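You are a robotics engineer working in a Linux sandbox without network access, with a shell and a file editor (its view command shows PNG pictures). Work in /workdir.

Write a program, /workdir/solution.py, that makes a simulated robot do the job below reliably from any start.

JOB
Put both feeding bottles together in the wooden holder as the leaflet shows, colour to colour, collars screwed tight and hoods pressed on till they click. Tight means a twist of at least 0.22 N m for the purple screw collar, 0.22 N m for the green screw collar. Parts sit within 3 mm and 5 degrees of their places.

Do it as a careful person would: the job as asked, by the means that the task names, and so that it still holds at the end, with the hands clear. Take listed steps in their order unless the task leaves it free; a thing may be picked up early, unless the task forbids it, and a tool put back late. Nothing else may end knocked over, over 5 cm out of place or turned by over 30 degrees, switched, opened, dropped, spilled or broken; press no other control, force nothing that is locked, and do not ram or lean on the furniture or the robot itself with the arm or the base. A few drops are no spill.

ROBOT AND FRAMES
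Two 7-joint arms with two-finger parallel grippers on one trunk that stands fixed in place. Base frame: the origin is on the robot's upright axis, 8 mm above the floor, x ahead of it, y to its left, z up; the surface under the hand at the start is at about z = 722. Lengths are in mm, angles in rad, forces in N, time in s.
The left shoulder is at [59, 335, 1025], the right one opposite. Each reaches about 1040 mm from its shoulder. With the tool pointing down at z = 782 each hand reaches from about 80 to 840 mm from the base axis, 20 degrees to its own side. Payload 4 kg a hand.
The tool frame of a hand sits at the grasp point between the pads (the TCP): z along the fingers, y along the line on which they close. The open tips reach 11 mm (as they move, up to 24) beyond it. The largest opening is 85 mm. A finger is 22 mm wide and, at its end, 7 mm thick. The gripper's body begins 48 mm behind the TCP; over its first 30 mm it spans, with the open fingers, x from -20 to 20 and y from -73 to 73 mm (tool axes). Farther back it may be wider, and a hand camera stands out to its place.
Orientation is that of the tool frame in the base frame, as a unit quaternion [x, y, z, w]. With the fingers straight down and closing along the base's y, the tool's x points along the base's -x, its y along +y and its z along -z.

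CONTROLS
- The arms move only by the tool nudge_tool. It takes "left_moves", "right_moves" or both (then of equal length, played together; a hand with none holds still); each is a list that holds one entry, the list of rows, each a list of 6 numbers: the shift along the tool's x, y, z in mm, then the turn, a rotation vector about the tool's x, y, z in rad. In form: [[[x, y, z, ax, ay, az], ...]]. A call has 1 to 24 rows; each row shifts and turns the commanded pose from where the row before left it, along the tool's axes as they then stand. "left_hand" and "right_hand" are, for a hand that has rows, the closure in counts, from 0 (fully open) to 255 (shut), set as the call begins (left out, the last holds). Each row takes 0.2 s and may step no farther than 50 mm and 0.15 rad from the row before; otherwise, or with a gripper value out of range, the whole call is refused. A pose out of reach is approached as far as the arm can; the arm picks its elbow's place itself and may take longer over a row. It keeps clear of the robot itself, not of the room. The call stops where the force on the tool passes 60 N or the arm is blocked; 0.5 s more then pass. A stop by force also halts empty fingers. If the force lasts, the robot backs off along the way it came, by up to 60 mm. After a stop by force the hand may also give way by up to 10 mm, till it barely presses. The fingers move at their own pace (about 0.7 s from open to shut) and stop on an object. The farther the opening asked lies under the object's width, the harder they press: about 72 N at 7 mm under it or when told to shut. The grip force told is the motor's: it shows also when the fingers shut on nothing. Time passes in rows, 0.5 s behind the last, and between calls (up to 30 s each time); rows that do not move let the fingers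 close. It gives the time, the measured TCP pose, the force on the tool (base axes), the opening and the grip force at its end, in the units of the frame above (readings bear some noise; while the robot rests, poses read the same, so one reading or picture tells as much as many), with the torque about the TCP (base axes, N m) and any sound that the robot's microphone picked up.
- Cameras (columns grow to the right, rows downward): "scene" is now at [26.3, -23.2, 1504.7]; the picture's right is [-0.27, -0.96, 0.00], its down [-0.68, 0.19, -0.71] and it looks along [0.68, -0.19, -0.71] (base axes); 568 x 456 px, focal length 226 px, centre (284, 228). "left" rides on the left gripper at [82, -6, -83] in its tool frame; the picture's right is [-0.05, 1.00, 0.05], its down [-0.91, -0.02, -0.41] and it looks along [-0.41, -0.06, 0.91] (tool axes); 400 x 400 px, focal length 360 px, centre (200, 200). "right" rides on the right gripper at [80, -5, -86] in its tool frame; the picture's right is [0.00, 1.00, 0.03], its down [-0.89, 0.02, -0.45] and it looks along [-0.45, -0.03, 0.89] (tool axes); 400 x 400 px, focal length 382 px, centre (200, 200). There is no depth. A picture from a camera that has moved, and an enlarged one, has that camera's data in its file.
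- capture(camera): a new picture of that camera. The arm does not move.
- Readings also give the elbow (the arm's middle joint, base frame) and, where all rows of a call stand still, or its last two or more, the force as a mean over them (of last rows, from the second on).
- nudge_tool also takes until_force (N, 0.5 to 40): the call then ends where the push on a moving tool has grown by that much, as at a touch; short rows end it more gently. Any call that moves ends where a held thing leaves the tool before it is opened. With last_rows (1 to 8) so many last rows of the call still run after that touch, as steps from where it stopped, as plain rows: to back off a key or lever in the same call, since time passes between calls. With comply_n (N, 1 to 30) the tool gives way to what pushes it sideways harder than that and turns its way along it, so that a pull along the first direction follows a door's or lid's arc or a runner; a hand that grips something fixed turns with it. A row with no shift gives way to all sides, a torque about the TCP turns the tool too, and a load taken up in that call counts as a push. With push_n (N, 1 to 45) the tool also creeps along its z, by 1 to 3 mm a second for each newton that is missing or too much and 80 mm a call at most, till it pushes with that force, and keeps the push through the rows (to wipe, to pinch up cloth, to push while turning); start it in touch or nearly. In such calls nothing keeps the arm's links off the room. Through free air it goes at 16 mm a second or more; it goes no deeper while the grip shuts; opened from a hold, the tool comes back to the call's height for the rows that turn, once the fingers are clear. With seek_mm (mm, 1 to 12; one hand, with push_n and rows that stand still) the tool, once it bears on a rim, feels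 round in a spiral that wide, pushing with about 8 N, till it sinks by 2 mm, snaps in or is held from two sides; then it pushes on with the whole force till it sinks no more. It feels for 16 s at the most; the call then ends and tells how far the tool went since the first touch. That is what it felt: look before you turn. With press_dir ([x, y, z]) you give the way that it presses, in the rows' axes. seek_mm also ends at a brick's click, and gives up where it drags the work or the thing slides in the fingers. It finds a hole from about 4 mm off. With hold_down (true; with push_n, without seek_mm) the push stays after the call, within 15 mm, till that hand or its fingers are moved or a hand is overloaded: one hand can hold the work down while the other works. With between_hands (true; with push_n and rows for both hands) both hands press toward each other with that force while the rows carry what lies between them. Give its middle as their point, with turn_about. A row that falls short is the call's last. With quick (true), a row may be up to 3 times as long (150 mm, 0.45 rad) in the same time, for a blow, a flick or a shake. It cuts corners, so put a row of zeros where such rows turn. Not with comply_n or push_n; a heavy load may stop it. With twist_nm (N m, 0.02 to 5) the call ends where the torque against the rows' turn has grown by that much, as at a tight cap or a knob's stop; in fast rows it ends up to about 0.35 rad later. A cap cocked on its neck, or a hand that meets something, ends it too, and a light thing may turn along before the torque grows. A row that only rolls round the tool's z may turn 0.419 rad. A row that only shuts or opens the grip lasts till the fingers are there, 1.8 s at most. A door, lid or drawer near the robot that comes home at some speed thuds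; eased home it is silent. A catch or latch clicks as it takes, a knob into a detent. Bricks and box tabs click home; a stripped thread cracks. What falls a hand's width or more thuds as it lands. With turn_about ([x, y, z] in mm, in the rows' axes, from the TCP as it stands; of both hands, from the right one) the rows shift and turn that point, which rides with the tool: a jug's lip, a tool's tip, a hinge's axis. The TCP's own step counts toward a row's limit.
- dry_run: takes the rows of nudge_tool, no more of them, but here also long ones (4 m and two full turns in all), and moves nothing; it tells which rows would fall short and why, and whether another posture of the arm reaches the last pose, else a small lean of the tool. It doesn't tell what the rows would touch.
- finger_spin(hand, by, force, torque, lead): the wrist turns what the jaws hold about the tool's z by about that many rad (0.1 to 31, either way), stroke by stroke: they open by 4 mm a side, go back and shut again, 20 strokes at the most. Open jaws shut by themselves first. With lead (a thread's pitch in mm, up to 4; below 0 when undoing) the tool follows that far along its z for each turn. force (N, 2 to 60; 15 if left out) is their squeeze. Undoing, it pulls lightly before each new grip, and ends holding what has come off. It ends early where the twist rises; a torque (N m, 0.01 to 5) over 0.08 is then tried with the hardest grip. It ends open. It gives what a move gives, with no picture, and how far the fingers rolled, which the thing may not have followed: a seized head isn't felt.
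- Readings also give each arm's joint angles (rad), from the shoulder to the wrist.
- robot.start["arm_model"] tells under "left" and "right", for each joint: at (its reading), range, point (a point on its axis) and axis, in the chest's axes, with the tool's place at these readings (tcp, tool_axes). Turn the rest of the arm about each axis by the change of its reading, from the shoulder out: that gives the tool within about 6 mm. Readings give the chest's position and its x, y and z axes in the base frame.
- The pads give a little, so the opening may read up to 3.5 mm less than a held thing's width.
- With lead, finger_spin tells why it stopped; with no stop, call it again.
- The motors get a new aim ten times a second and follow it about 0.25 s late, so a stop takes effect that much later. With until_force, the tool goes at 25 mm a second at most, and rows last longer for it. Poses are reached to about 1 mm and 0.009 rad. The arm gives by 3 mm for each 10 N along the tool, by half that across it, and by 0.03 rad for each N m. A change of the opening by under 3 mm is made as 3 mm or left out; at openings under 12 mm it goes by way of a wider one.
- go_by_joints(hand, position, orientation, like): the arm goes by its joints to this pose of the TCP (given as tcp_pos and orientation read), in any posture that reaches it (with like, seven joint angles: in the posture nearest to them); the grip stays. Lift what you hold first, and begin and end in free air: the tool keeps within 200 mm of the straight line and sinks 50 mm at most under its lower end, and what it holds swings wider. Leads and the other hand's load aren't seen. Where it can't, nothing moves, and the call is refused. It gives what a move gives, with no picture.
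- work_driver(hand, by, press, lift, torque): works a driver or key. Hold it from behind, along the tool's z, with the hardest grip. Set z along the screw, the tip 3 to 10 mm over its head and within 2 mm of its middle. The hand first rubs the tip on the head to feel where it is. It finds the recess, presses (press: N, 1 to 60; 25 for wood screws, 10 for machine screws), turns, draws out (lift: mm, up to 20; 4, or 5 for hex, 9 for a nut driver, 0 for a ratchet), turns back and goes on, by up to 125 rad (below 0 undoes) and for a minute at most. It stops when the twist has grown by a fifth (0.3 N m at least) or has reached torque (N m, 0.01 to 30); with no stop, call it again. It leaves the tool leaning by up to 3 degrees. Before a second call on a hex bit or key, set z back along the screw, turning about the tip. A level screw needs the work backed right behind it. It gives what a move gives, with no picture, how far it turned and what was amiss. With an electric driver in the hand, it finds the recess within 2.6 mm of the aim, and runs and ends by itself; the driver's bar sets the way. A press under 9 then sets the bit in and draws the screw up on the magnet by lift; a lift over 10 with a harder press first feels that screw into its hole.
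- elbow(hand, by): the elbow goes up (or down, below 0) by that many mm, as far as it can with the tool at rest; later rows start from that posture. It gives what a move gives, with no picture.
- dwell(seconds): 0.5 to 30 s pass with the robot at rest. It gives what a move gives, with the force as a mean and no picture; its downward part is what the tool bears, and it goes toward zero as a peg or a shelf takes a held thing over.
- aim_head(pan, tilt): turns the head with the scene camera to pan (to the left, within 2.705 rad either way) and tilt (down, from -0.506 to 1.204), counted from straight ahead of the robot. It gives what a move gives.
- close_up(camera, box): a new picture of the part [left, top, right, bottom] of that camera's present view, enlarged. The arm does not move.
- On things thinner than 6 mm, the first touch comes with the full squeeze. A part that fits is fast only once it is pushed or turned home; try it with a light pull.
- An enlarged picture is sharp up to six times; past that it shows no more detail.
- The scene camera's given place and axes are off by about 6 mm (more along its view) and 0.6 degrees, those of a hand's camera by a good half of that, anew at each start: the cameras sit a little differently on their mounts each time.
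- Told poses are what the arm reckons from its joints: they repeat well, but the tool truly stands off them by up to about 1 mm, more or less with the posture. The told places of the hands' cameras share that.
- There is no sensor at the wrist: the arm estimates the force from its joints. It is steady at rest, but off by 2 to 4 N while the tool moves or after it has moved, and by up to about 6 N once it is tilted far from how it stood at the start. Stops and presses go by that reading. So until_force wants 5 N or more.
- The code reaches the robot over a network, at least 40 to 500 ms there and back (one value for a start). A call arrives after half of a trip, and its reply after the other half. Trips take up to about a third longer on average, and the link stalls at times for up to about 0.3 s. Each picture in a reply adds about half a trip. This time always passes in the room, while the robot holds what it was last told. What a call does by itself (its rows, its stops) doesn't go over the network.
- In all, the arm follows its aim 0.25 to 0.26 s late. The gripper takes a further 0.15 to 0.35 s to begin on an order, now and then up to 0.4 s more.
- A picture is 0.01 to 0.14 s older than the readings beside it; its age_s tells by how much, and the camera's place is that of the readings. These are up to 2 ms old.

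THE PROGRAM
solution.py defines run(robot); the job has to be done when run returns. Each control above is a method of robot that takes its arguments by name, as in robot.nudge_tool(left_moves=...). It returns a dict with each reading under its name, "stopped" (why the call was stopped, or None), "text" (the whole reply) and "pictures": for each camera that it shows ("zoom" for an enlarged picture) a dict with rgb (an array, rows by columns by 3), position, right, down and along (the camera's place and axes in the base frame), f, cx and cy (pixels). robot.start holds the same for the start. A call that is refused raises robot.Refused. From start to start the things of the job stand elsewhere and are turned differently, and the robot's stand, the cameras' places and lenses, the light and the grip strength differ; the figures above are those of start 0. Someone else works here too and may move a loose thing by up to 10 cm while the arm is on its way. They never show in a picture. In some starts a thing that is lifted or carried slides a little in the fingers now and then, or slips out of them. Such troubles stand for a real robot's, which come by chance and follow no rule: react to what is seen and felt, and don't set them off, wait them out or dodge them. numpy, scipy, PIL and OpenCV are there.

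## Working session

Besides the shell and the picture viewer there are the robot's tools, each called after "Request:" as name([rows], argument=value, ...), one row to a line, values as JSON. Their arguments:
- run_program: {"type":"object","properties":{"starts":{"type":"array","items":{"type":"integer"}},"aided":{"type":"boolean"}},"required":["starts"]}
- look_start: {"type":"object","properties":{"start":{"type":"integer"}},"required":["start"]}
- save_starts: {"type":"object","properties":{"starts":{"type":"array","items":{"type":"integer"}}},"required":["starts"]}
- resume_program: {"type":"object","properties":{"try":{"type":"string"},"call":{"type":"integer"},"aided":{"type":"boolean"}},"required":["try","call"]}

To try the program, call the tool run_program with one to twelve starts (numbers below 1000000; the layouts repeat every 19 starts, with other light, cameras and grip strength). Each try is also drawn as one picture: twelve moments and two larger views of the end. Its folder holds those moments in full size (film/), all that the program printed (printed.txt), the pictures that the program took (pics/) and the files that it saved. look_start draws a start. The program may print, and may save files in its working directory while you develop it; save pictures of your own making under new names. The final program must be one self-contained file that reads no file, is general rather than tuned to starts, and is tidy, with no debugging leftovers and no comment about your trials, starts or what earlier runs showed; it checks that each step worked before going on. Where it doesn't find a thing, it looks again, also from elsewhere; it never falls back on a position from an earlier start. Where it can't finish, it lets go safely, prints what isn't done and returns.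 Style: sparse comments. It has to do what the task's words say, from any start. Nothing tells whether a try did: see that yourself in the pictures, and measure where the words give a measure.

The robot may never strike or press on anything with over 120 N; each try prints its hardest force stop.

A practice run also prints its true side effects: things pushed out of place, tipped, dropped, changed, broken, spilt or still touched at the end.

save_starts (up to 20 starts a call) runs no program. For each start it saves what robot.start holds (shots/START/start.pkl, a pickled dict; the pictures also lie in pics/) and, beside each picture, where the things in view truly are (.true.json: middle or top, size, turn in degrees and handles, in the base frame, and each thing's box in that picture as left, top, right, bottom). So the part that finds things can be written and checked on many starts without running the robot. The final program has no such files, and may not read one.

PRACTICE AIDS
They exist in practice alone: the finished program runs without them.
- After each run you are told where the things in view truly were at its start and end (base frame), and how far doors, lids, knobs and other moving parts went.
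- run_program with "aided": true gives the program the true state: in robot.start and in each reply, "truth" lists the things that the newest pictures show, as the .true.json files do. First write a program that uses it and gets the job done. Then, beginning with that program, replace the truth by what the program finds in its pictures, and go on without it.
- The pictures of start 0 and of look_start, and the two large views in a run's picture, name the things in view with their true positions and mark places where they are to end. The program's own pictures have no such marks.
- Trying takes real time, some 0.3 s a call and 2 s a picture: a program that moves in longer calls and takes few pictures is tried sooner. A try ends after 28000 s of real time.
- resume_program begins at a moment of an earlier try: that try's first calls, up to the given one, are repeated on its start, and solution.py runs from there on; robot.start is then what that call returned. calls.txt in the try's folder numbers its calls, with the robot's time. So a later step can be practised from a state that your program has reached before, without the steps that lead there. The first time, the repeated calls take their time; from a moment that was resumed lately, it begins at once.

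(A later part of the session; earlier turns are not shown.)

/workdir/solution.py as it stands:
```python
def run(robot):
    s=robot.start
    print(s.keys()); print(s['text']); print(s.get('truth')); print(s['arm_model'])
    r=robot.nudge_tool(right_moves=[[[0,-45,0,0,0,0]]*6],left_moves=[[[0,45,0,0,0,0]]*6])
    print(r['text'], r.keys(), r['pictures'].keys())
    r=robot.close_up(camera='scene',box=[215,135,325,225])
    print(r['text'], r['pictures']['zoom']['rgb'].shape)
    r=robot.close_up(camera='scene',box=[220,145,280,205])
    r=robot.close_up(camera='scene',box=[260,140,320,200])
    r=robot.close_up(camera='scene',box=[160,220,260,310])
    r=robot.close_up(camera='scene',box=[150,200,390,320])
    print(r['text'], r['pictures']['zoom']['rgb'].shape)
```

View /workdir/m.png

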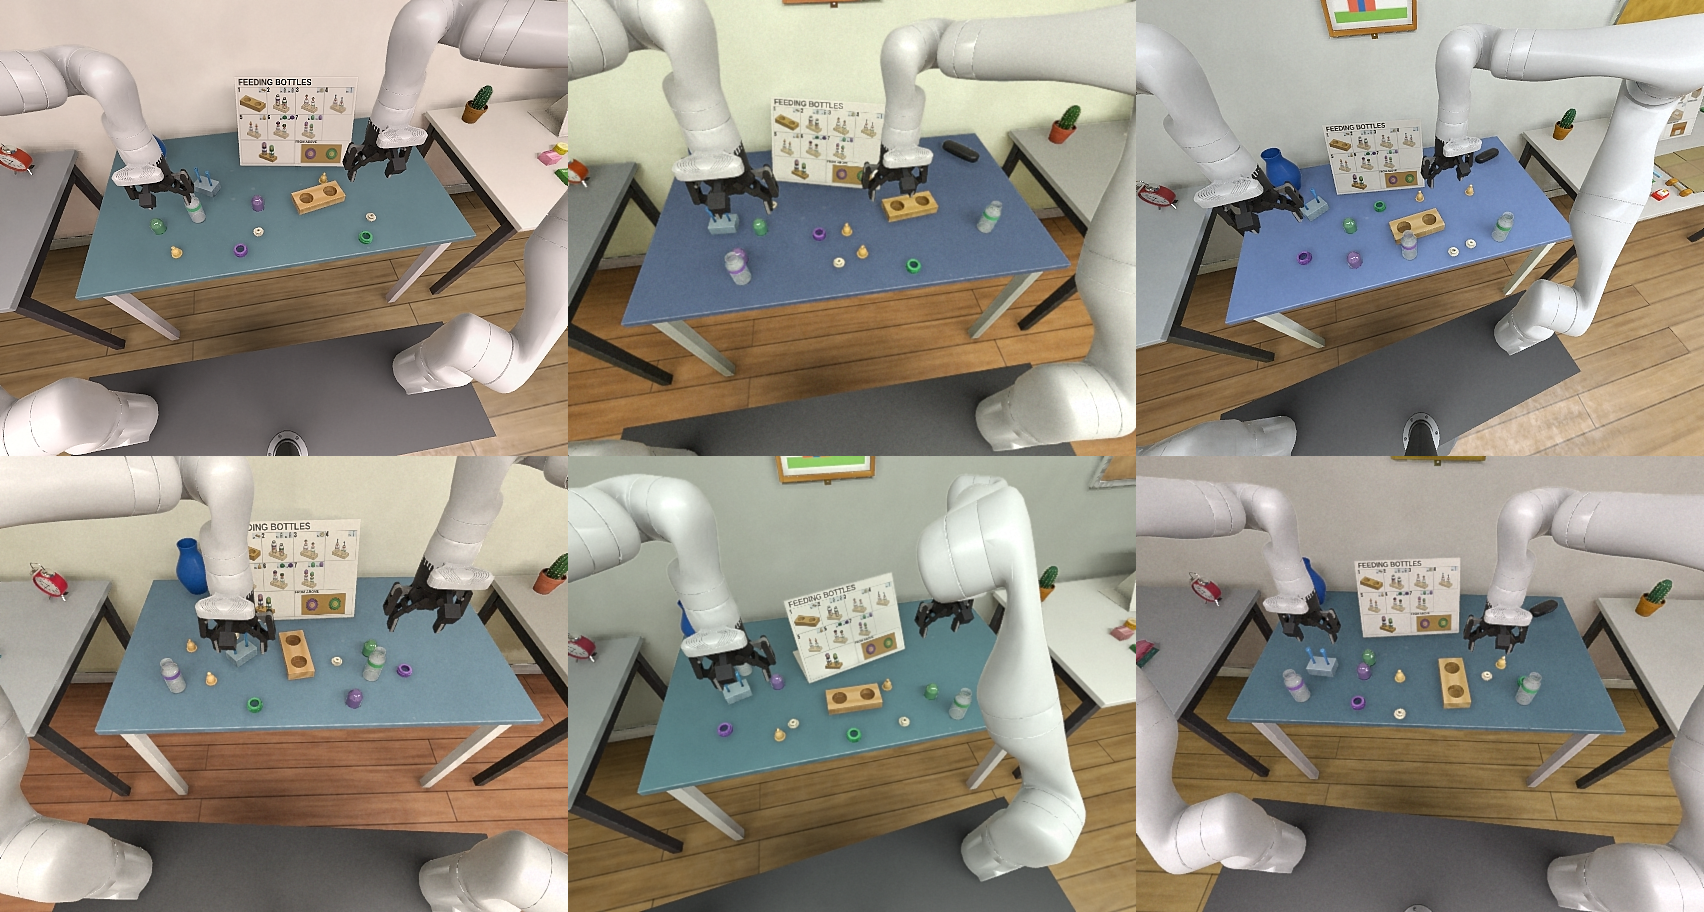

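```bash
mkdir -p /workdir/dev; cd /workdir; cat > dev/x0.py <<'E'
import numpy as np, pickle, time, os
from scipy.spatial.transform import Rotation as Rot
def Rz(a): return Rot.from_rotvec([0,0,a]).as_matrix()
def Ry(a): return Rot.from_rotvec([0,a,0]).as_matrix()
DOWN=np.diag([-1.,1,-1])
def ori(yaw,tilt=0,roll=0):
    return Rz(yaw)@Ry(-tilt)@DOWN@Rz(roll)
class B:
    def __init__(s,robot):
        s.robot=robot; s.r=robot.start; s.n=0
    def call(s,name,show=False,**k):
        s.n+=1
        r=getattr(s.robot,name)(**k)
        if 'left_tcp_pos' in r: s.r=r
        if show or r.get('stopped'):
            keep=[l for l in r['text'].split('\n') if not any(w in l for w in('chest','head pan','elbow:','joint angles','joints allow'))]
            if isinstance(show,str): keep=[l for l in keep if not l.startswith('left_' if show=='right' else 'right_')]
            print(s.n,name,' | '.join(keep).replace('right_','').replace('left_',''))
        return r
    def pose(s,h):
        return np.array(s.r[h+'_tcp_pos']),Rot.from_quat(s.r[h+'_orientation']).as_matrix()
    def move(s,h,p=None,R=None,step=45,grip=None,still=0,show=False,**k):
        p0,R0=s.pose(h)
        p=p0 if p is None else np.array(p,float); R=R0 if R is None else R
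        w=Rot.from_matrix(R0.T@R).as_rotvec()
        n=int(max(1,np.ceil(np.linalg.norm(p-p0)/step),np.ceil(np.linalg.norm(w)/.14)))
        rows=[]
        for i in range(n):
            Ri=R0@Rot.from_rotvec(w*i/n).as_matrix()
            rows.append([*map(float,Ri.T@(p-p0)/n),*map(float,w/n)])
        rows+=[[0.]*6]*still
        if grip is not None: k[h+'_hand']=int(grip)
        for i in range(0,len(rows),24):
            r=s.call('nudge_tool',show=show and h,**{h+'_moves':[rows[i:i+24]]},**k)
            if r['stopped']: break
        return r
    def rows(s,h,rows,grip=None,show=True,**k):
        if grip is not None: k[h+'_hand']=int(grip)
        return s.call('nudge_tool',show=show and h,**{h+'_moves':[rows]},**k)
    def grip(s,h,c,show=True): return s.rows(h,[[0.]*6],grip=c,show=show)
    def truth(s,name,near=None):
        c=[o for o in s.r['truth'] if name in o['name']]
        if near is not None: c.sort(key=lambda o:np.hypot(*(np.array(o['centre'][:2])-near[:2])))
        return c[0]
    def zoom(s,h,P,size):
        c=s.call('capture',camera=h)['pictures'][h]
        d=np.array(P)-c['position']; z=d@c['along']
        u=c['cx']+c['f']*(d@c['right'])/z; v=c['cy']+c['f']*(d@c['down'])/z
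        a=max(34,size/2*c['f']/z)
        H,W=c['rgb'].shape[:2]
        return s.call('close_up',camera=h,box=[int(max(0,u-a)),int(max(0,v-a)),int(min(W,u+a)),int(min(H,v+a))])
E
cat dev/x0.py > solution.py; cat >> solution.py <<'E'
def run(robot):
    b=B(robot); t0=time.time()
    print(os.getcwd(), os.listdir('.'), os.cpu_count())
    import cv2,scipy; print(cv2.__version__,scipy.__version__,np.__version__)
    T={ (o['name'],i):o for i,o in enumerate(robot.start['truth'])}
    cams={}
    for h in('left','right'):
        p,R=b.pose(h); c=robot.start['pictures'][h]
        cams[h]=(R.T@(np.array(c['position'])-p),R.T@np.array(c['along']))
    def view(h,P,R,d,size):
        cp,ca=cams[h]
        p=np.array(P)-R@(cp+ca*d)
        p0,_=b.pose(h)
        b.move(h,[p0[0],p0[1],960]); b.move(h,[p[0],p[1],960],R); b.move(h,p,R)
        print('err',b.pose(h)[0]-p, Rot.from_matrix(b.pose(h)[1]@R.T).as_rotvec().round(4))
        b.zoom(h,P,size); print('pic',b.n,time.time()-t0)
    for i in range(3): b.rows('left',[[0.]*6])
    for i in range(4): b.rows('left',[[0,.4,0,0,0,0]])
    for i in range(4): b.rows('left',[[0,-.4,0,0,0,0]])
    for c in (50,100,150,200,230,255,0): b.grip('left',c); b.call('capture',camera='left')
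    R=ori(0,.75)
    view('right',[531,-200,732],R,230,50)
    view('right',[526,-506,748],R,230,75)
    view('right',[582,-2,745],ori(.5,.75),230,65)
    view('right',[708,-120,781],R,260,150)
    b.zoom('right',[708,-120,825],60)
    view('right',[661,-291,750],ori(0,0),260,230)
    view('right',[531,-200,732],ori(0,0),200,50)
    b.move('right',[450,-350,1000],ori(0))
    view('left',[535,230,732],R,230,60)
    view('left',[707,177,790],ori(.5,.6),260,130)
    b.zoom('left',[703,153,815],30)
    view('left',[535,230,732],ori(0,0),290,60)
E
```

```text
(no output)
```

Request:
run_program(starts=[0], aided=true)

```text
start 0: the program crashed; ended at 33 s after 35 calls; force stops 0; side effects: none; picture: runs/003_start0/film.png
truly, at the start (base frame, mm): bottle holder middle [661.0, -291.0, 740.0], turned -108.0 degrees; purple feeding bottle middle [708.0, -120.0, 781.0], turned -160.0 degrees; vent insert middle [692.0, -547.0, 732.0], turned -44.0 degrees; vent tube middle [711.0, 200.0, 776.0], turned -41.0 degrees; latex teat middle [582.0, -2.0, 745.0], turned -78.0 degrees; green feeding bottle middle [604.0, 222.0, 781.0], turned -10.0 degrees; vent insert middle [531.0, -200.0, 732.0], turned 100.0 degrees; vent tube middle [703.0, 153.0, 776.0], turned 67.0 degrees; latex teat middle [690.0, -6.0, 745.0], turned -16.0 degrees; purple screw collar middle [535.0, 230.0, 732.0], turned -81.0 degrees; purple bottle hood middle [526.0, -506.0, 748.0], turned 28.0 degrees; green screw collar middle [581.0, 115.0, 732.0], turned 89.0 degrees; green bottle hood middle [493.0, 96.0, 748.0], turned -167.0 degrees; tube stand middle [707.0, 177.0, 740.0], turned -99.0 degrees
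truly, at the end (base frame, mm): bottle holder middle [661.0, -291.0, 740.0], turned -108.0 degrees; purple feeding bottle middle [708.0, -120.0, 781.0], turned -160.0 degrees; vent insert middle [692.0, -547.0, 732.0], turned -44.0 degrees; vent tube middle [711.0, 200.0, 776.0], turned -41.0 degrees; latex teat middle [582.0, -2.0, 745.0], turned -78.0 degrees; green feeding bottle middle [604.0, 222.0, 781.0], turned -10.0 degrees; vent insert middle [531.0, -200.0, 732.0], turned 100.0 degrees; vent tube middle [703.0, 153.0, 776.0], turned 67.0 degrees; latex teat middle [690.0, -6.0, 745.0], turned -16.0 degrees; purple screw collar middle [535.0, 230.0, 732.0], turned -81.0 degrees; green screw collar middle [581.0, 115.0, 732.0], turned 89.0 degrees; green bottle hood middle [493.0, 96.0, 748.0], turned -167.0 degrees; tube stand middle [707.0, 177.0, 740.0], turned -99.0 degrees
ce: [-0.62, -0.59, 0.71] | ft_torque: [0.08, -0.03, -0.02] | grip_width: 52.5 | grip_force: 0.1
16 nudge_tool clock: 13.7 | tcp_pos: [502.9, 206.3, 998.1] | orientation: [0.0, 1.0, 0.0, 0.001] | contact_force: [-0.7, -0.7, 0.8] | mean force: [-0.67, -0.56, 0.74] | ft_torque: [0.11, -0.03, -0.02] | grip_width: 35.1 | grip_force: 0.0
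18 nudge_tool clock: 15.1 | tcp_pos: [502.9, 206.3, 998.1] | orientation: [0.0, 1.0, 0.0, 0.001] | contact_force: [-0.7, -0.5, 0.8] | mean force: [-0.66, -0.55, 0.72] | ft_torque: [0.08, -0.03, -0.02] | grip_width: 18.5 | grip_force: 0.1
20 nudge_tool clock: 16.5 | tcp_pos: [502.9, 206.4, 998.0] | orientation: [0.0, 1.0, 0.0, 0.001] | contact_force: [-0.7, -0.6, 0.7] | mean force: [-0.63, -0.57, 0.72] | ft_torque: [0.1, -0.03, -0.02] | grip_width: 8.8 | grip_force: 0.1
22 nudge_tool clock: 17.8 | tcp_pos: [502.9, 206.4, 998.0] | orientation: [0.0, 1.0, 0.0, 0.001] | contact_force: [-0.6, -0.5, 0.6] | mean force: [-0.61, -0.56, 0.7] | ft_torque: [0.08, -0.01, -0.02] | grip_width: 0.0 | grip_force: 58.2
24 nudge_tool clock: 19.8 | tcp_pos: [502.9, 206.4, 998.1] | orientation: [0.0, 1.0, 0.0, 0.001] | contact_force: [-0.6, -0.6, 0.7] | mean force: [-0.61, -0.54, 0.69] | ft_torque: [0.1, -0.01, -0.02] | grip_width: 85.3 | grip_force: 0.1
err [ 2.4782716   1.91688059 79.59529357] [-0.0004  0.0009 -0.0045]
pic 30 18.164714336395264
err [  7.7782716  195.21688059 140.99529357] [ 0.0045  0.0135 -0.0004]
Traceback (most recent call last):
  File "solution.py", line 74, in run
    view('right',[526,-506,748],R,230,75)
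    ~~~~^^^^^^^^^^^^^^^^^^^^^^^^^^^^^^^^^
  File "solution.py", line 67, in view
    b.zoom(h,P,size); print('pic',b.n,time.time()-t0)
    ~~~~~~^^^^^^^^^^
  File "solution.py", line 51, in zoom
    return s.call('close_up',camera=h,box=[int(max(0,u-a)),int(max(0,v-a)),int(min(W,u+a)),int(min(H,v+a))])
           ~~~~~~^^^^^^^^^^^^^^^^^^^^^^^^^^^^^^^^^^^^^^^^^^^^^^^^^^^^^^^^^^^^^^^^^^^^^^^^^^^^^^^^^^^^^^^^^^^
  File "solution.py", line 13, in call
    r=getattr(s.robot,name)(**k)
Refused: -11 is not a number from 0 to 400
```

```bash
cd /workdir; head -c 4500 runs/003_start0/printed.txt | cut -c1-330; tail -12 runs/003_start0/calls.txt
```

```text
/workdir/runs/003_start0 ['.link', 'solution.py', 'printed.txt', 'pics'] 2
4.12.0 1.16.1 2.3.5
1 nudge_tool clock: 1.3 | tcp_pos: [503.0, 206.5, 997.9] | orientation: [0.0, 1.0, 0.0, 0.001] | contact_force: [0.0, 0.1, 0.0] | mean force: [0.04, 0.08, -0.05] | ft_torque: [-0.02, 0.01, 0.01] | grip_width: 85.3 | grip_force: 0.1
2 nudge_tool clock: 2.1 | tcp_pos: [503.0, 206.5, 997.9] | orientation: [0.0, 1.0, 0.0, 0.001] | contact_force: [0.1, 0.0, 0.0] | mean force: [0.03, 0.09, -0.05] | ft_torque: [-0.01, 0.02, 0.01] | grip_width: 85.3 | grip_force: 0.0
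3 nudge_tool clock: 2.9 | tcp_pos: [503.0, 206.5, 997.9] | orientation: [0.0, 1.0, 0.0, 0.001] | contact_force: [0.0, 0.2, 0.0] | mean force: [0.04, 0.1, -0.04] | ft_torque: [-0.03, 0.01, 0.0] | grip_width: 85.3 | grip_force: 0.1
4 nudge_tool clock: 3.7 | tcp_pos: [503.0, 206.5, 997.9] | orientation: [0.0, 1.0, 0.0, 0.001] | contact_force: [0.1, 0.1, 0.1] | ft_torque: [-0.02, 0.03, 0.01] | grip_width: 85.3 | grip_force: 0.0
5 nudge_tool clock: 4.5 | tcp_pos: [503.2, 207.6, 998.0] | orientation: [0.0, 1.0, 0.0, 0.001] | contact_force: [-0.2, -0.2, 0.8] | ft_torque: [-0.06, 0.02, 0.01] | grip_width: 85.3 | grip_force: 0.0
6 nudge_tool clock: 5.4 | tcp_pos: [503.2, 207.4, 998.0] | orientation: [0.0, 1.0, 0.0, 0.001] | contact_force: [0.0, 0.0, 0.8] | ft_torque: [-0.08, 0.06, 0.01] | grip_width: 85.3 | grip_force: 0.1
7 nudge_tool clock: 6.2 | tcp_pos: [503.2, 207.4, 998.0] | orientation: [0.0, 1.0, 0.0, 0.001] | contact_force: [0.0, -0.2, 0.7] | ft_torque: [-0.06, 0.05, 0.01] | grip_width: 85.3 | grip_force: 0.0
8 nudge_tool clock: 7.0 | tcp_pos: [503.2, 207.4, 998.0] | orientation: [0.0, 1.0, 0.0, 0.001] | contact_force: [-0.1, -0.1, 0.7] | ft_torque: [-0.07, 0.04, 0.01] | grip_width: 85.3 | grip_force: 0.1
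9 nudge_tool clock: 7.8 | tcp_pos: [503.2, 207.4, 998.0] | orientation: [0.0, 1.0, 0.0, 0.001] | contact_force: [-0.1, -0.1, 0.8] | ft_torque: [-0.06, 0.04, 0.01] | grip_width: 85.3 | grip_force: 0.2
10 nudge_tool clock: 8.6 | tcp_pos: [502.9, 206.3, 998.1] | orientation: [0.0, 1.0, 0.0, 0.001] | contact_force: [-0.8, -0.8, 0.7] | ft_torque: [0.11, -0.05, -0.01] | grip_width: 85.3 | grip_force: 0.0
11 nudge_tool clock: 9.4 | tcp_pos: [502.9, 206.4, 998.0] | orientation: [0.0, 1.0, 0.0, 0.001] | contact_force: [-0.6, -0.6, 0.8] | ft_torque: [0.1, -0.02, -0.01] | grip_width: 85.3 | grip_force: 0.0
12 nudge_tool clock: 10.6 | tcp_pos: [502.9, 206.4, 998.0] | orientation: [0.0, 1.0, 0.0, 0.001] | contact_force: [-0.8, -0.6, 0.8] | mean force: [-0.64, -0.6, 0.72] | ft_torque: [0.1, -0.05, -0.01] | grip_width: 68.4 | grip_force: 0.0
14 nudge_tool clock: 12.3 | tcp_pos: [502.9, 206.4, 998.1] | orientation: [0.0, 1.0, 0.0, 0.001] | contact_force: [-0.7, -0.5, 0.7] | mean force: [-0.62, -0.59, 0.71] | ft_torque: [0.08, -0.03, -0.02] | grip_width: 52.5 | grip_force: 0.1
16 nudge_tool clock: 13.7 | tcp_pos: [502.9, 206.3, 998.1] | orientation: [0.0, 1.0, 0.0, 0.001] | contact_force: [-0.7, -0.7, 0.8] | mean force: [-0.67, -0.56, 0.74] | ft_torque: [0.11, -0.03, -0.02] | grip_width: 35.1 | grip_force: 0.0
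18 nudge_tool clock: 15.1 | tcp_pos: [502.9, 206.3, 998.1] | orientation: [0.0, 1.0, 0.0, 0.001] | contact_force: [-0.7, -0.5, 0.8] | mean force: [-0.66, -0.55, 0.72] | ft_torque: [0.08, -0.03, -0.02] | grip_width: 18.5 | grip_force: 0.1
20 nudge_tool clock: 16.5 | tcp_pos: [502.9, 206.4, 998.0] | orientation: [0.0, 1.0, 0.0, 0.001] | contact_force: [-0.7, -0.6, 0.7] | mean force: [-0.63, -0.57, 0.72] | ft_torque: [0.1, -0.03, -0.02] | grip_width: 8.8 | grip_force: 0.1
22 nudge_tool clock: 17.8 | tcp_pos: [502.9, 206.4, 998.0] | orientation: [0.0, 1.0, 0.0, 0.001] | contact_force: [-0.6, -0.5, 0.6] | mean force: [-0.61, -0.56, 0.7] | ft_torque: [0.08, -0.01, -0.02] | grip_width: 0.0 | grip_force: 58.2
24 nudge_tool clock: 19.8 | tcp_pos: [502.9, 206.4, 998.1] | orientation: [0.0, 1.0, 0.0, 0.001] | contact_force: [-0.6, -0.6, 0.7] | mean force: [-0.61, -0.54, 0.69] | ft_torque: [0.1, -0.01, -0.02] | grip_width: 85.3 | grip_force: 0.1
err [ 2.4782716   1.91688059 79.59529357] [-0.0004  0.0009 -0.0045]
pic 30 18.164714336395264
err [  7.7782716  195.21688059 140.99529357] [ 0.0045  0.0135 -0.0004]
Traceback (most recent call last):
  File "solution.py", line 74, in ru
23 17.9 s capture
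24 19.8 s nudge_tool
25 19.9 s capture
26 20.9 s nudge_tool
27 23.4 s nudge_tool
28 26.1 s nudge_tool
29 26.2 s capture
30 26.4 s close_up
31 27.4 s nudge_tool
32 32.0 s nudge_tool
33 32.8 s nudge_tool
34 32.9 s capture
```

```bash
cd /workdir; cat dev/x0.py > solution.py; cat >> solution.py <<'E'
def run(robot):
    b=B(robot); t0=time.time()
    cams={}
    for h in('left','right'):
        p,R=b.pose(h); c=robot.start['pictures'][h]
        cams[h]=(R.T@(np.array(c['position'])-p),R.T@np.array(c['along']))
    def view(h,P,R,d,size):
        cp,ca=cams[h]
        p=np.array(P)-R@(cp+ca*d)
        p0,_=b.pose(h)
        b.move(h,[p0[0],p0[1],960]); b.move(h,[p[0],p[1],960],R); r=b.move(h,p,R)
        e=b.pose(h)[0]-p
        print('err',e, Rot.from_matrix(b.pose(h)[1]@R.T).as_rotvec().round(4), r[h+'_joint angles'])
        if np.linalg.norm(e)>5: print(r['text'][-600:])
        try: b.zoom(h,P,size)
        except Exception as e: print(e)
        print('pic',b.n,time.time()-t0)
    r=b.call('dry_run',right_moves=[[[-100,0,0,0,0,0],[-400,0,0,0,0,0],[0,0,100,0,0,0]]]); print({k:v for k,v in r.items() if k!='truth'})
    r=b.call('dry_run',right_moves=[[[-100,0,0,0,0,0],[0,0,0,0,0,-2]]]); print({k:v for k,v in r.items() if k!='truth'})
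    r=b.call('dry_run',right_moves=[[[-100,0,0,0,0,0],[0,0,0,0,0,2]]]); print({k:v for k,v in r.items() if k!='truth'})
    r=b.call('dry_run',right_moves=[[[0,420,0,0,0,0]]]); print({k:v for k,v in r.items() if k!='truth'})
    b.move('left',[500,450,1050])
    view('right',[531,-200,732],ori(1.4,.75),200,50)
    view('right',[582,-2,745],ori(1.3,.75),200,65)
    view('right',[708,-120,781],ori(1.1,.7),260,150)
    b.zoom('right',[708,-120,825],60)
    view('right',[661,-291,750],ori(0,0),260,230)
    view('right',[531,-200,732],ori(0,0),200,50)
    view('right',[493,96,748],ori(1.6,.75),200,75)
    b.move('right',[500,-450,1000],ori(0))
    view('left',[535,230,732],ori(-1.5,.75),200,60)
    view('left',[707,177,790],ori(-1.3,.7),260,130)
    b.zoom('left',[703,153,815],30)
    view('left',[535,230,732],ori(0,0),290,60)
E
```

```text
(no output)
```

Request:
run_program(starts=[0], aided=true)

```text
start 0: the program ran to its end; ended at 47 s after 55 calls; force stops 0; side effects: none; picture: runs/004_start0/film.png
truly, at the start (base frame, mm): bottle holder middle [661.0, -291.0, 740.0], turned -108.0 degrees; purple feeding bottle middle [708.0, -120.0, 781.0], turned -160.0 degrees; vent insert middle [692.0, -547.0, 732.0], turned -44.0 degrees; vent tube middle [711.0, 200.0, 776.0], turned -41.0 degrees; latex teat middle [582.0, -2.0, 745.0], turned -78.0 degrees; green feeding bottle middle [604.0, 222.0, 781.0], turned -10.0 degrees; vent insert middle [531.0, -200.0, 732.0], turned 100.0 degrees; vent tube middle [703.0, 153.0, 776.0], turned 67.0 degrees; latex teat middle [690.0, -6.0, 745.0], turned -16.0 degrees; purple screw collar middle [535.0, 230.0, 732.0], turned -81.0 degrees; purple bottle hood middle [526.0, -506.0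, 748.0], turned 28.0 degrees; green screw collar middle [581.0, 115.0, 732.0], turned 89.0 degrees; green bottle hood middle [493.0, 96.0, 748.0], turned -167.0 degrees; tube stand middle [707.0, 177.0, 740.0], turned -99.0 degrees
truly, at the end (base frame, mm): bottle holder middle [661.0, -291.0, 740.0], turned -108.0 degrees; purple feeding bottle middle [708.0, -120.0, 781.0], turned -160.0 degrees; vent insert middle [692.0, -547.0, 732.0], turned -44.0 degrees; vent tube middle [711.0, 200.0, 776.0], turned -41.0 degrees; latex teat middle [582.0, -2.0, 745.0], turned -78.0 degrees; green feeding bottle middle [604.0, 222.0, 781.0], turned -10.0 degrees; vent insert middle [531.0, -200.0, 732.0], turned 100.0 degrees; vent tube middle [703.0, 153.0, 776.0], turned 67.0 degrees; latex teat middle [690.0, -6.0, 745.0], turned -16.0 degrees; purple screw collar middle [535.0, 230.0, 732.0], turned -81.0 degrees; purple bottle hood middle [526.0, -506.0, 748.0], turned 28.0 degrees; green screw collar middle [581.0, 115.0, 732.0], turned 89.0 degrees; green bottle hood middle [493.0, 96.0, 748.0], turned -167.0 degrees; tube stand middle [707.0, 177.0, 740.0], turned -99.0 degrees
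49341717 -0.00282709] [0.    0.006 0.002] [-0.375, 1.269, -1.506, 1.66, 1.267, 1.484, 1.881]
pic 32 21.90306854248047
err [  3.80031671 -19.32330601 141.62033318] [-0.0553  0.0541 -0.1338] [-0.117, 1.766, -2.41, 1.763, 1.646, 1.73, 3.063]
 [-0.622, 0.705, 0.245, 0.236]
right_contact_force: [-1.3, 1.7, -1.3]
right_ft_torque: [-0.21, -0.04, -0.05]
right_grip_width: 85.3
right_grip_force: 0.1
right_joint angles: [-0.117, 1.766, -2.41, 1.763, 1.646, 1.73, 3.063]
right_elbow: [468.8, -394.9, 947.2]
right hand out of reach, approached as far as the arm can: row 1 (row 1: joint 7 at its end (1 is at the shoulder); short by 29.0 mm and 0.035 rad)
right joints allow a turn about the tool's z of: [6.109, 0.0]
chest position: [0.1, 0.1, 1024.6]
chest axes: [[1.0, 0.0, 0.0], [0.0, 1.0, 0.0], [0.0, 0.0, 1.0]]
head pan, tilt: [-0.276, 0.785]
pic 37 27.464271306991577
err [-19.91203321  56.07066856 153.60245609] [0.2146 0.2322 0.5454] [-0.74, 1.707, -2.513, 1.693, 1.452, 2.047, 3.063]
an: row 1 (row 1: joint 6, 7 at its end (1 is at the shoulder); short by 31.0 mm and 0.122 rad)
right_tcp_pos: [499.3, -449.0, 999.4]
right_orientation: [0.0, 1.0, -0.002, -0.003]
right_contact_force: [0.7, 0.5, -0.9]
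right_ft_torque: [-0.24, 0.23, 0.06]
right_grip_width: 85.3
right_grip_force: 0.1
right_joint angles: [-0.963, 1.037, -1.744, 1.494, 1.04, 1.765, 2.513]
right_elbow: [254.0, -632.1, 1245.0]
left joints allow a turn about the tool's z of: [0.0, -6.283]
chest position: [0.1, 0.1, 1024.6]
chest axes: [[1.0, 0.0, 0.0], [0.0, 1.0, 0.0], [0.0, 0.0, 1.0]]
head pan, tilt: [-0.276, 0.785]
pic 43 35.16462516784668
err [-165.3257998    55.73103572   66.9007697 ] [0.1421 0.2204 0.354 ] [-0.726, 1.71, -2.527, 1.695, 1.466, 2.053, 3.061]
an: row 1 (row 1: joint 6, 7 at its end (1 is at the shoulder); short by 36.0 mm and 0.087 rad)
right_tcp_pos: [499.3, -448.9, 999.4]
right_orientation: [0.0, 1.0, -0.002, -0.003]
right_contact_force: [0.7, 0.6, -0.9]
right_ft_torque: [-0.25, 0.21, 0.06]
right_grip_width: 85.3
right_grip_force: 0.1
right_joint angles: [-0.963, 1.037, -1.744, 1.494, 1.04, 1.765, 2.513]
right_elbow: [254.0, -632.1, 1245.0]
left joints allow a turn about the tool's z of: [0.0, -6.283]
chest position: [0.1, 0.1, 1024.6]
chest axes: [[1.0, 0.0, 0.0], [0.0, 1.0, 0.0], [0.0, 0.0, 1.0]]
head pan, tilt: [-0.276, 0.785]
pic 48 37.94136834144592
err [-0.82105832 -0.941      -0.46531894] [-0.006 -0.004 -0.006] [-0.553, 1.19, -1.721, 1.695, 1.173, 1.655, 1.958]
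pic 55 42.71807384490967
```

```bash
cd /workdir; head -4 runs/004_start0/printed.txt | cut -c1-900; grep -E '^(err|pic)|out of reach' runs/004_start0/printed.txt | cut -c1-250; cat > dev/mont.py <<'E'
import sys,numpy as np
from PIL import Image, ImageDraw
def mont(files,out='/workdir/m.png',cols=4,size=400):
    ims=[]
    for f in files:
        im=Image.open(f).convert('RGB') if isinstance(f,str) else Image.fromarray(f)
        im.thumbnail((size,size)) if max(im.size)>size else None
        if isinstance(f,str): ImageDraw.Draw(im).text((2,2),f.split('/')[-1][:-4],fill=(255,255,0))
        ims.append(im)
    w=max(i.width for i in ims);h=max(i.height for i in ims)
    M=Image.new('RGB',(w*min(cols,len(ims)),h*((len(ims)+cols-1)//cols)))
    for k,i in enumerate(ims): M.paste(i,(k%cols*w,k//cols*h))
    M.save(out)
if __name__=='__main__': mont(sys.argv[3:],cols=int(sys.argv[1]),size=int(sys.argv[2]))
E
python3 dev/mont.py 4 400 runs/004_start0/pics/*zoom.png
```

```text
{'stopped': None, 'text': 'right hand would fall short: row 2, 3 (row 2: joint 4 at its end (1 is at the shoulder); short by 270.0 mm and 0.0 rad; no clear posture reaches the last pose from here)', 'right hand would fall short': 'row 2, 3 (row 2: joint 4 at its end (1 is at the shoulder); short by 270.0 mm and 0.0 rad; no clear posture reaches the last pose from here)', 'pictures': {}}
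{'stopped': None, 'text': 'right hand would fall short: row 2 (row 2: joint 6, 7 at its end (1 is at the shoulder); short by 1.0 mm and 1.117 rad; another posture of the arm reaches the last pose)', 'right hand would fall short': 'row 2 (row 2: joint 6, 7 at its end (1 is at the shoulder); short by 1.0 mm and 1.117 rad; another posture of the arm reaches the last pose)', 'pictures': {}}
{'stopped': None, 'text': 'every row is in reach', 'every row is in reach': '', 'pictures': {}}
{'stopped': None, 'text': 'right hand would fall short: row 1 (row 1: the arm would meet the other arm; short by 82.0 mm and 0.0 rad; no clear posture reaches the last pose from here; it does with the tool turned by [0.524, 0.0, 0.0] rad about the base axes)', 'right hand would fall short': 'row 1 (row 1: the arm would meet the other arm; short by 82.0 mm and 0.0 rad; no clear posture reaches the last pose from here; it does with the tool turned by [0.524, 0.0, 0.0] rad about the base axes)', 'pictures': {}}
err [ -4.63587471   7.38894977 164.82033318] [-0.0895  0.1065 -0.2285] [-0.557, 1.827, -2.669, 1.873, 1.478, 2.047, 3.06]
right hand out of reach, approached as far as the arm can: row 1 (row 1: joint 6, 7 at its end (1 is at the shoulder); short by 38.0 mm and 0.07 rad)
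pic 10 7.296093225479126
err [-25.67817629 -99.34762854 148.92033318] [-0.0441  0.0593 -0.0736] [-0.346, 1.861, -2.669, 1.866, 1.648, 1.998, 3.06]
right hand out of reach, approached as far as the arm can: row 1 (row 1: joint 7 at its end (1 is at the shoulder); short by 32.0 mm and 0.017 rad)
pic 15 10.279902219772339
err [-110.57151583   54.97935649   89.76472378] [0.012  0.0507 0.1159] [-0.365, 1.845, -2.648, 1.848, 1.634, 1.974, 3.06]
right hand out of reach, approached as far as the arm can: row 1 (row 1: joint 7 at its end (1 is at the shoulder); short by 37.0 mm and 0.035 rad)
pic 20 12.960194826126099
err [-0.237312    0.140344   -0.79199972] [-0.002 -0.002  0.004] [-0.44, 1.229, -1.553, 1.253, 1.241, 1.66, 2.32]
pic 27 18.036835193634033
err [-0.47316565  0.49341717 -0.00282709] [0.    0.006 0.002] [-0.375, 1.269, -1.506, 1.66, 1.267, 1.484, 1.881]
pic 32 21.90306854248047
err [  3.80031671 -19.32330601 141.62033318] [-0.0553  0.0541 -0.1338] [-0.117, 1.766, -2.41, 1.763, 1.646, 1.73, 3.063]
right hand out of reach, approached as far as the arm can: row 1 (row 1: joint 7 at its end (1 is at the shoulder); short by 29.0 mm and 0.035 rad)
pic 37 27.464271306991577
err [-19.91203321  56.07066856 153.60245609] [0.2146 0.2322 0.5454] [-0.74, 1.707, -2.513, 1.693, 1.452, 2.047, 3.063]
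pic 43 35.16462516784668
err [-165.3257998    55.73103572   66.9007697 ] [0.1421 0.2204 0.354 ] [-0.726, 1.71, -2.527, 1.695, 1.466, 2.053, 3.061]
pic 48 37.94136834144592
err [-0.82105832 -0.941      -0.46531894] [-0.006 -0.004 -0.006] [-0.553, 1.19, -1.721, 1.695, 1.173, 1.655, 1.958]
pic 55 42.71807384490967
```

View /workdir/m.png

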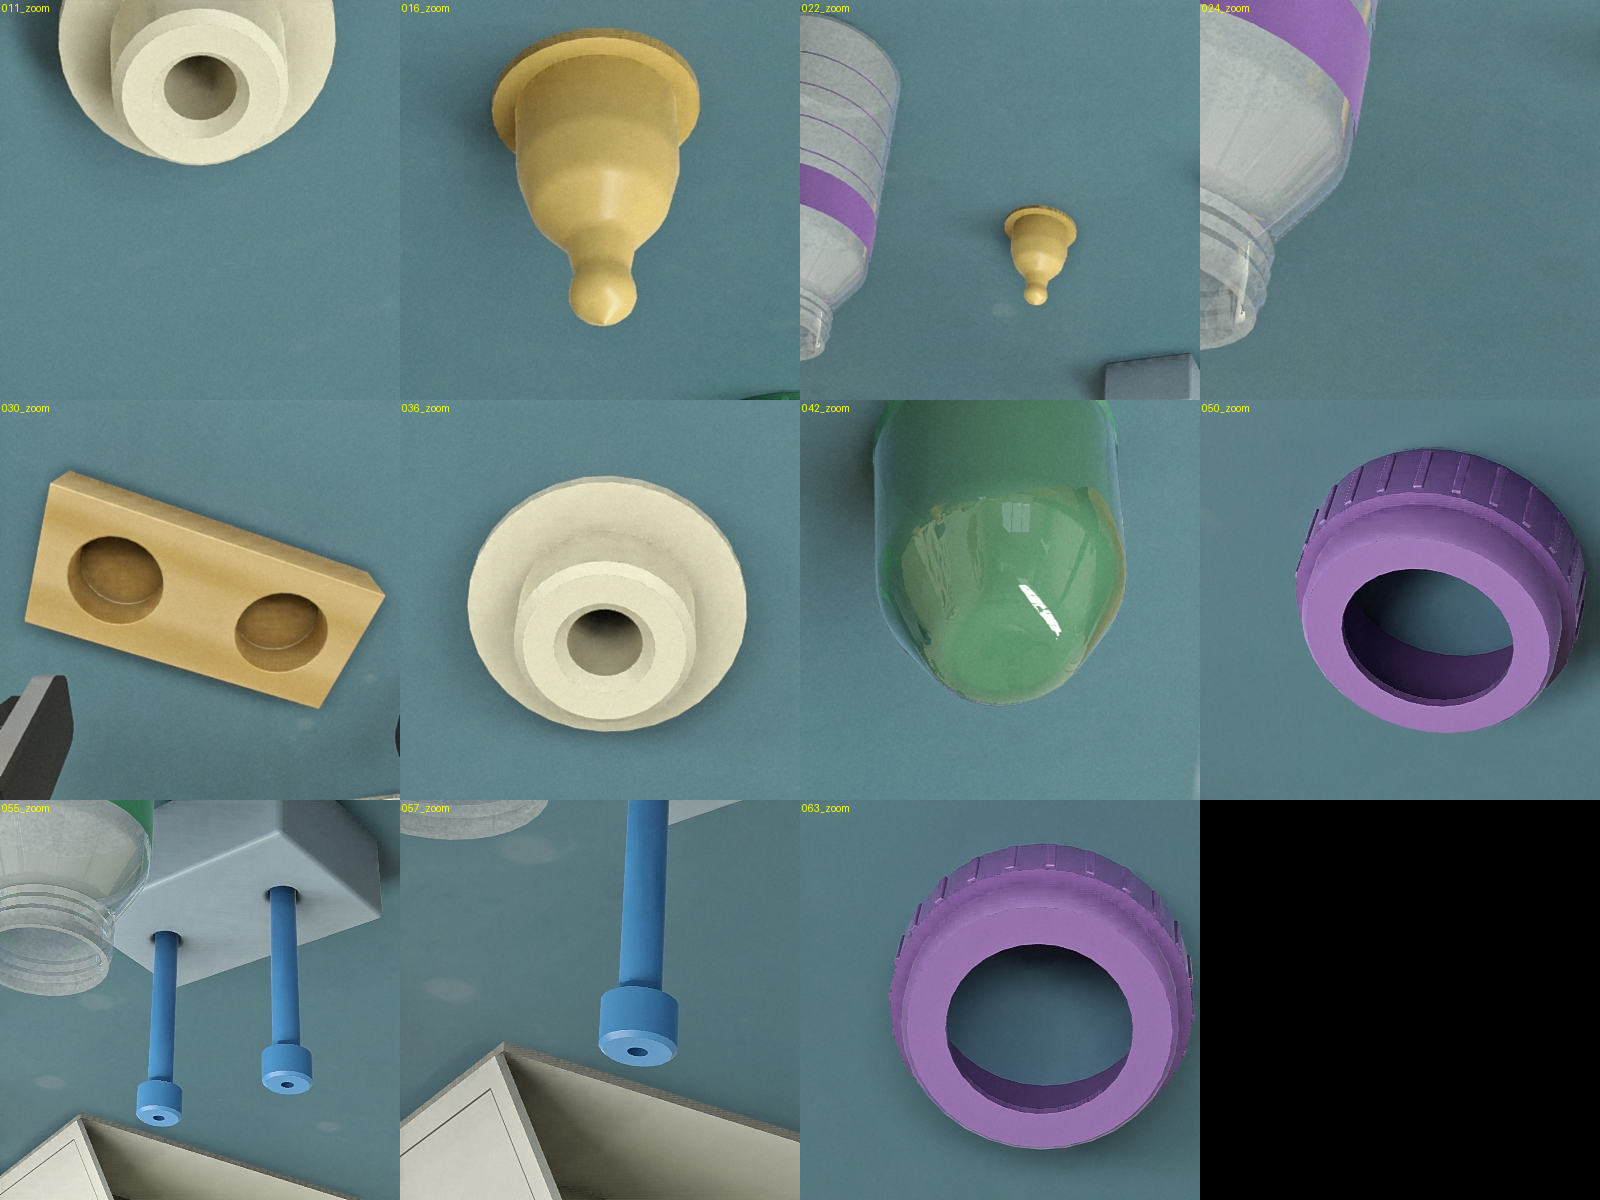

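```bash
cd /workdir; cat > dev/kin0.py <<'E'
def expm(w):
    a=np.linalg.norm(w)
    if a<1e-12: return np.eye(3)
    x,y,z=np.asarray(w)/a; K=np.array([[0,-z,y],[z,0,-x],[-y,x,0]])
    return np.eye(3)+np.sin(a)*K+(1-np.cos(a))*K@K
class Kin:
    def __init__(s,start,h):
        m=start['arm_model'][h]; o=np.array(start['chest position']); A=np.array(start['chest axes']).T
        s.q0=np.array(m['at']); s.lim=np.array(m['range'])
        s.pt=np.array(m['point'])@A.T+o; s.ax=np.array(m['axis'])@A.T
        s.ax/=np.linalg.norm(s.ax,axis=1)[:,None]
        s.p=A@np.array(m['tcp'])+o; s.R=A@np.array(m['tool_axes']).T
    def fk(s,q):
        R=np.eye(3);t=np.zeros(3);P=[];X=[]
        for i in range(7):
            P.append(R@s.pt[i]+t);X.append(R@s.ax[i])
            E=expm(s.ax[i]*(q[i]-s.q0[i])); t=t+R@(s.pt[i]-E@s.pt[i]); R=R@E
        return R@s.p+t,R@s.R,np.array(P),np.array(X)
    def ik(s,p,R,q,n=60):
        q=np.array(q,float)
        for k in range(n):
            pp,RR,P,X=s.fk(q)
            e=np.r_[(p-pp)/300,Rot.from_matrix(R@RR.T).as_rotvec()]
            J=np.vstack([np.cross(X,pp-P).T/300,X.T])
            Ji=J.T@np.linalg.inv(J@J.T+1e-3*np.eye(6))
            g=np.zeros(7); g[2]=-.3*q[2]*(k<n-8)
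            d=Ji@e+(np.eye(7)-Ji@J)@g
            q=np.clip(q+d*min(1,.4/(abs(d).max()+1e-9)),s.lim[:,0],s.lim[:,1])
        return q,np.linalg.norm(e)*300
    def best(s,p,R):
        p=np.array(p,float);out=[]
        w=p-R[:,2]*310-s.pt[1]; az=np.arctan2(w[1],w[0])
        for q7 in(-2,0,2):
            for q6 in (1,-1):
                out.append(s.ik(p,R,[az*s.ax[0][2],.6,0,1.3,0,q6,q7]))
        return min(out,key=lambda o:o[1]+.1*np.abs(o[0][[2,4]]).sum())
def tool(yaw,tilt=0):
    # camera on the side 'yaw'; fingers lean toward it by tilt
    return Rz(yaw)@Ry(-tilt)@np.diag([1.,-1,-1])
E
cat dev/x0.py dev/kin0.py > dev/lib0.py; cd dev; python3 -c "
from lib0 import *
np.set_printoptions(precision=3,suppress=True,linewidth=150)
st=pickle.load(open('../shots/0/start.pkl','rb'))
for h in ('left','right'):
    K=Kin(st,h); p,R,P,X=K.fk(np.zeros(7)); print(p,R,np.c_[P,X],sep='\n')
K=Kin(st,'right')
for y in(-2,-1,0,1,2): print(y,K.best([650,-250,850],tool(y)))
for p in ([500,-100,1000],[500,-50,1000]): print(K.best(p,tool(1.57)),K.best(p,tool(-1.57)))
K=Kin(st,'left')
for t in (1.57,2.0): print(K.best([500,50,930],tool(-1.57,t)),K.best([500,50,930],tool(-1.,t)))
print(K.best([600,50,1030],tool(2.2,-1.1)))
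print(K.best([600,50,1000],tool(-.6,1.57)@Rz(1.57)),K.best([600,50,1000],tool(-.6,1.57)@Rz(-1.57)))
"
```

```text
[  60.432  328.749 2069.291]
[[-1.  0.  0.]
 [-0. -1.  0.]
 [ 0.  0.  1.]]
[[  60.1    330.1    896.2      0.       0.      -1.   ]
 [  60.063  335.437 1024.6     -0.       1.       0.   ]
 [  60.159  341.799 1234.979    0.      -0.       1.   ]
 [  60.118  335.409 1445.419    0.       1.       0.   ]
 [  60.169  329.037 1653.886    0.      -0.       1.   ]
 [  60.234  328.909 1759.791    0.       1.      -0.   ]
 [  60.343  328.719 1927.191    0.       0.       1.   ]]
[  60.109 -328.641 2069.214]
[[-1. -0.  0.]
 [ 0. -1.  0.]
 [-0.  0.  1.]]
[[  60.1   -329.9    896.2      0.       0.       1.   ]
 [  60.119 -335.223 1024.6      0.       1.       0.   ]
 [  60.048 -341.694 1234.998    0.       0.      -1.   ]
 [  60.115 -335.329 1445.377    0.       1.      -0.   ]
 [  60.186 -328.963 1653.835   -0.       0.      -1.   ]
 [  60.157 -328.836 1759.713    0.       1.       0.   ]
 [  60.135 -328.655 1927.214   -0.      -0.      -1.   ]]
-2 (array([ 0.133,  0.848,  0.   ,  1.197, -0.   ,  1.097, -2.133]), np.float64(5.414335378804795e-13))
-1 (array([ 0.133,  0.848, -0.   ,  1.197,  0.   ,  1.097, -1.133]), np.float64(2.8453002470418475e-13))
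0 (array([ 0.133,  0.848,  0.   ,  1.197, -0.   ,  1.097, -0.133]), np.float64(4.569071815956143e-13))
1 (array([ 0.132,  0.848, -0.   ,  1.197,  0.   ,  1.097,  0.867]), np.float64(5.433901828082398e-13))
2 (array([ 0.133,  0.848,  0.   ,  1.197, -0.   ,  1.097,  1.868]), np.float64(2.565287240523826e-13))
(array([ 0.479,  0.481, -0.   ,  1.374,  0.   ,  1.287,  1.091]), np.float64(2.0770776989539254e-13)) (array([ 0.479,  0.481,  0.   ,  1.374, -0.   ,  1.287, -2.049]), np.float64(2.91537746525987e-13))
(array([ 0.564,  0.54 , -0.   ,  1.275,  0.   ,  1.327,  1.006]), np.float64(2.3518556294152123e-13)) (array([ 0.564,  0.54 ,  0.   ,  1.275, -0.   ,  1.327, -2.134]), np.float64(1.4664273159568888e-13))
(array([-0.07 ,  1.047, -0.001,  1.851, -1.504,  1.586,  2.898]), np.float64(6.175771431605914e-13)) (array([ 0.068,  1.059,  0.   ,  2.383,  0.954, -1.748,  0.244]), np.float64(4.942163353836158e-13))
(array([-0.005,  1.356,  0.   ,  1.694,  1.533, -1.999, -0.101]), np.float64(5.044353263521695e-13)) (array([-0.016,  1.435, -0.177,  2.128,  1.177, -2.042,  0.502]), np.float64(0.8795318195871453))
(array([ 0.147,  0.429,  0.   ,  1.994,  1.307, -0.719,  2.347]), np.float64(6.660995954391501e-13))
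(array([ 0.35 ,  0.81 , -0.   ,  2.336,  0.249, -1.574,  1.571]), np.float64(1.9211891924946e-13)) (array([ 0.35 ,  0.81 ,  0.   ,  2.336,  0.25 , -1.574, -1.569]), np.float64(4.3155025175755095e-13))
```

```bash
cd /workdir; python3 -c "
import json,numpy as np
c=json.load(open('runs/004_start0/pics/030_zoom.json'));print(c)
def bp(u,v,z):
    d=np.array(c['along'])+np.array(c['right'])*(u-c['cx'])/c['f']+np.array(c['down'])*(v-c['cy'])/c['f']; o=np.array(c['position']); return (o+d*(z-o[2])/d[2]).round(1)
for p in [(116,180),(281,232),(68,175),(163,185),(51,84),(385,195),(319,309),(25,220)]: print(p,bp(*p,757))
"
cat dev/lib0.py > solution.py; cat >> solution.py <<'E'
def cnt(w): return int(np.clip(np.interp(w,[0,8.8,18.5,35.1,52.5,68.4,85.3],[255,230,200,150,100,50,0]),0,255))
def run(robot):
    b=B(robot); K={h:Kin(robot.start,h) for h in('left','right')}
    def gbj(h,p,R):
        q,e=K[h].best(p,R)
        r=b.call('go_by_joints',hand=h,position=list(map(float,p)),orientation=Rot.from_matrix(R).as_quat().tolist(),like=q.tolist())
        print(q.round(2),r[h+'_joint angles'],b.pose(h)[0]-p,r['clock'])
    gbj('right',[500,-330,1000],tool(0))
    gbj('left',[500,330,1050],tool(0))
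    gbj('left',[610,60,1000],tool(-1.,1.57)@Rz(-1.57))
    c=b.call('capture',camera='left')['pictures']['left']; print(c['position'],c['along'])
    P=np.array(c['position'])+330*np.array(c['along']); print(P)
    az=np.arctan2(c['along'][1],c['along'][0])
    h='right'
    b.move(h,P-[0,0,60],tool(az+1.57)); b.call('capture',camera='left'); print('pic',b.n,b.pose(h))
    b.move(h,P-[0,0,60],tool(az)); b.call('capture',camera='left'); print('pic',b.n,b.pose(h))
    for name,xy,z,mid,w,size,yaw,tilt in [('insert',(531,-200),751,732,20,50,0,0),('teat',(582,-2),752,745,25,60,0,0),('hood',(526,-506),752,748,45,70,0,0),('collar',(581,115),748,732,45,60,2.2,0),('bottle',(708,-120),852,781,36,140,.3,0),('tube',(703,153),826,776,14,120,.5,.5)]:
        R=tool(yaw,tilt); g=np.array([*xy,z])
        if name=='tube': g=np.array([*xy,819])-R[:,2]*8
        b.move(h,[*g[:2],960],R,grip=cnt(w+20)); b.move(h,g,R,show=True)
        b.grip(h,cnt(w-4))
        b.move(h,[*g[:2],960],R)
        for a in (1.57,0):
            b.move(h,P+[0,0,g[2]-mid],tool(az+a,tilt))
            b.zoom('left',P,size); print(name,'pic',b.n,b.pose(h)[0],b.r['right_joint angles'])
            if name=='tube': break
        b.call('capture',camera='right')
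        b.move(h,[*g[:2],960],R); b.move(h,g+[0,0,40],R); b.move(h,g,R,until_force=8,show=True); b.grip(h,cnt(w+20)); b.move(h,[*g[:2],960],R)
E
```

```text
{'position': [544.0, -284.5, 981.4], 'right': [-0.0055, 0.9995, -0.0307], 'down': [0.8926, 0.0187, 0.4506], 'along': [0.4509, -0.0249, -0.8922], 'f': 450.8, 'cx': 200.6, 'cy': 200.6, 'age_s': 0.046}
(116, 180) [ 645.7 -337.3  757. ]
(281, 232) [ 676.7 -244.4  757. ]
(68, 175) [ 643.2 -363.5  757. ]
(163, 185) [ 648.2 -311.5  757. ]
(51, 84) [ 593.9 -365.7  757. ]
(385, 195) [ 651.9 -189.9  757. ]
(319, 309) [ 732.2 -215.9  757. ]
(25, 220) [ 672.1 -392.3  757. ]
```

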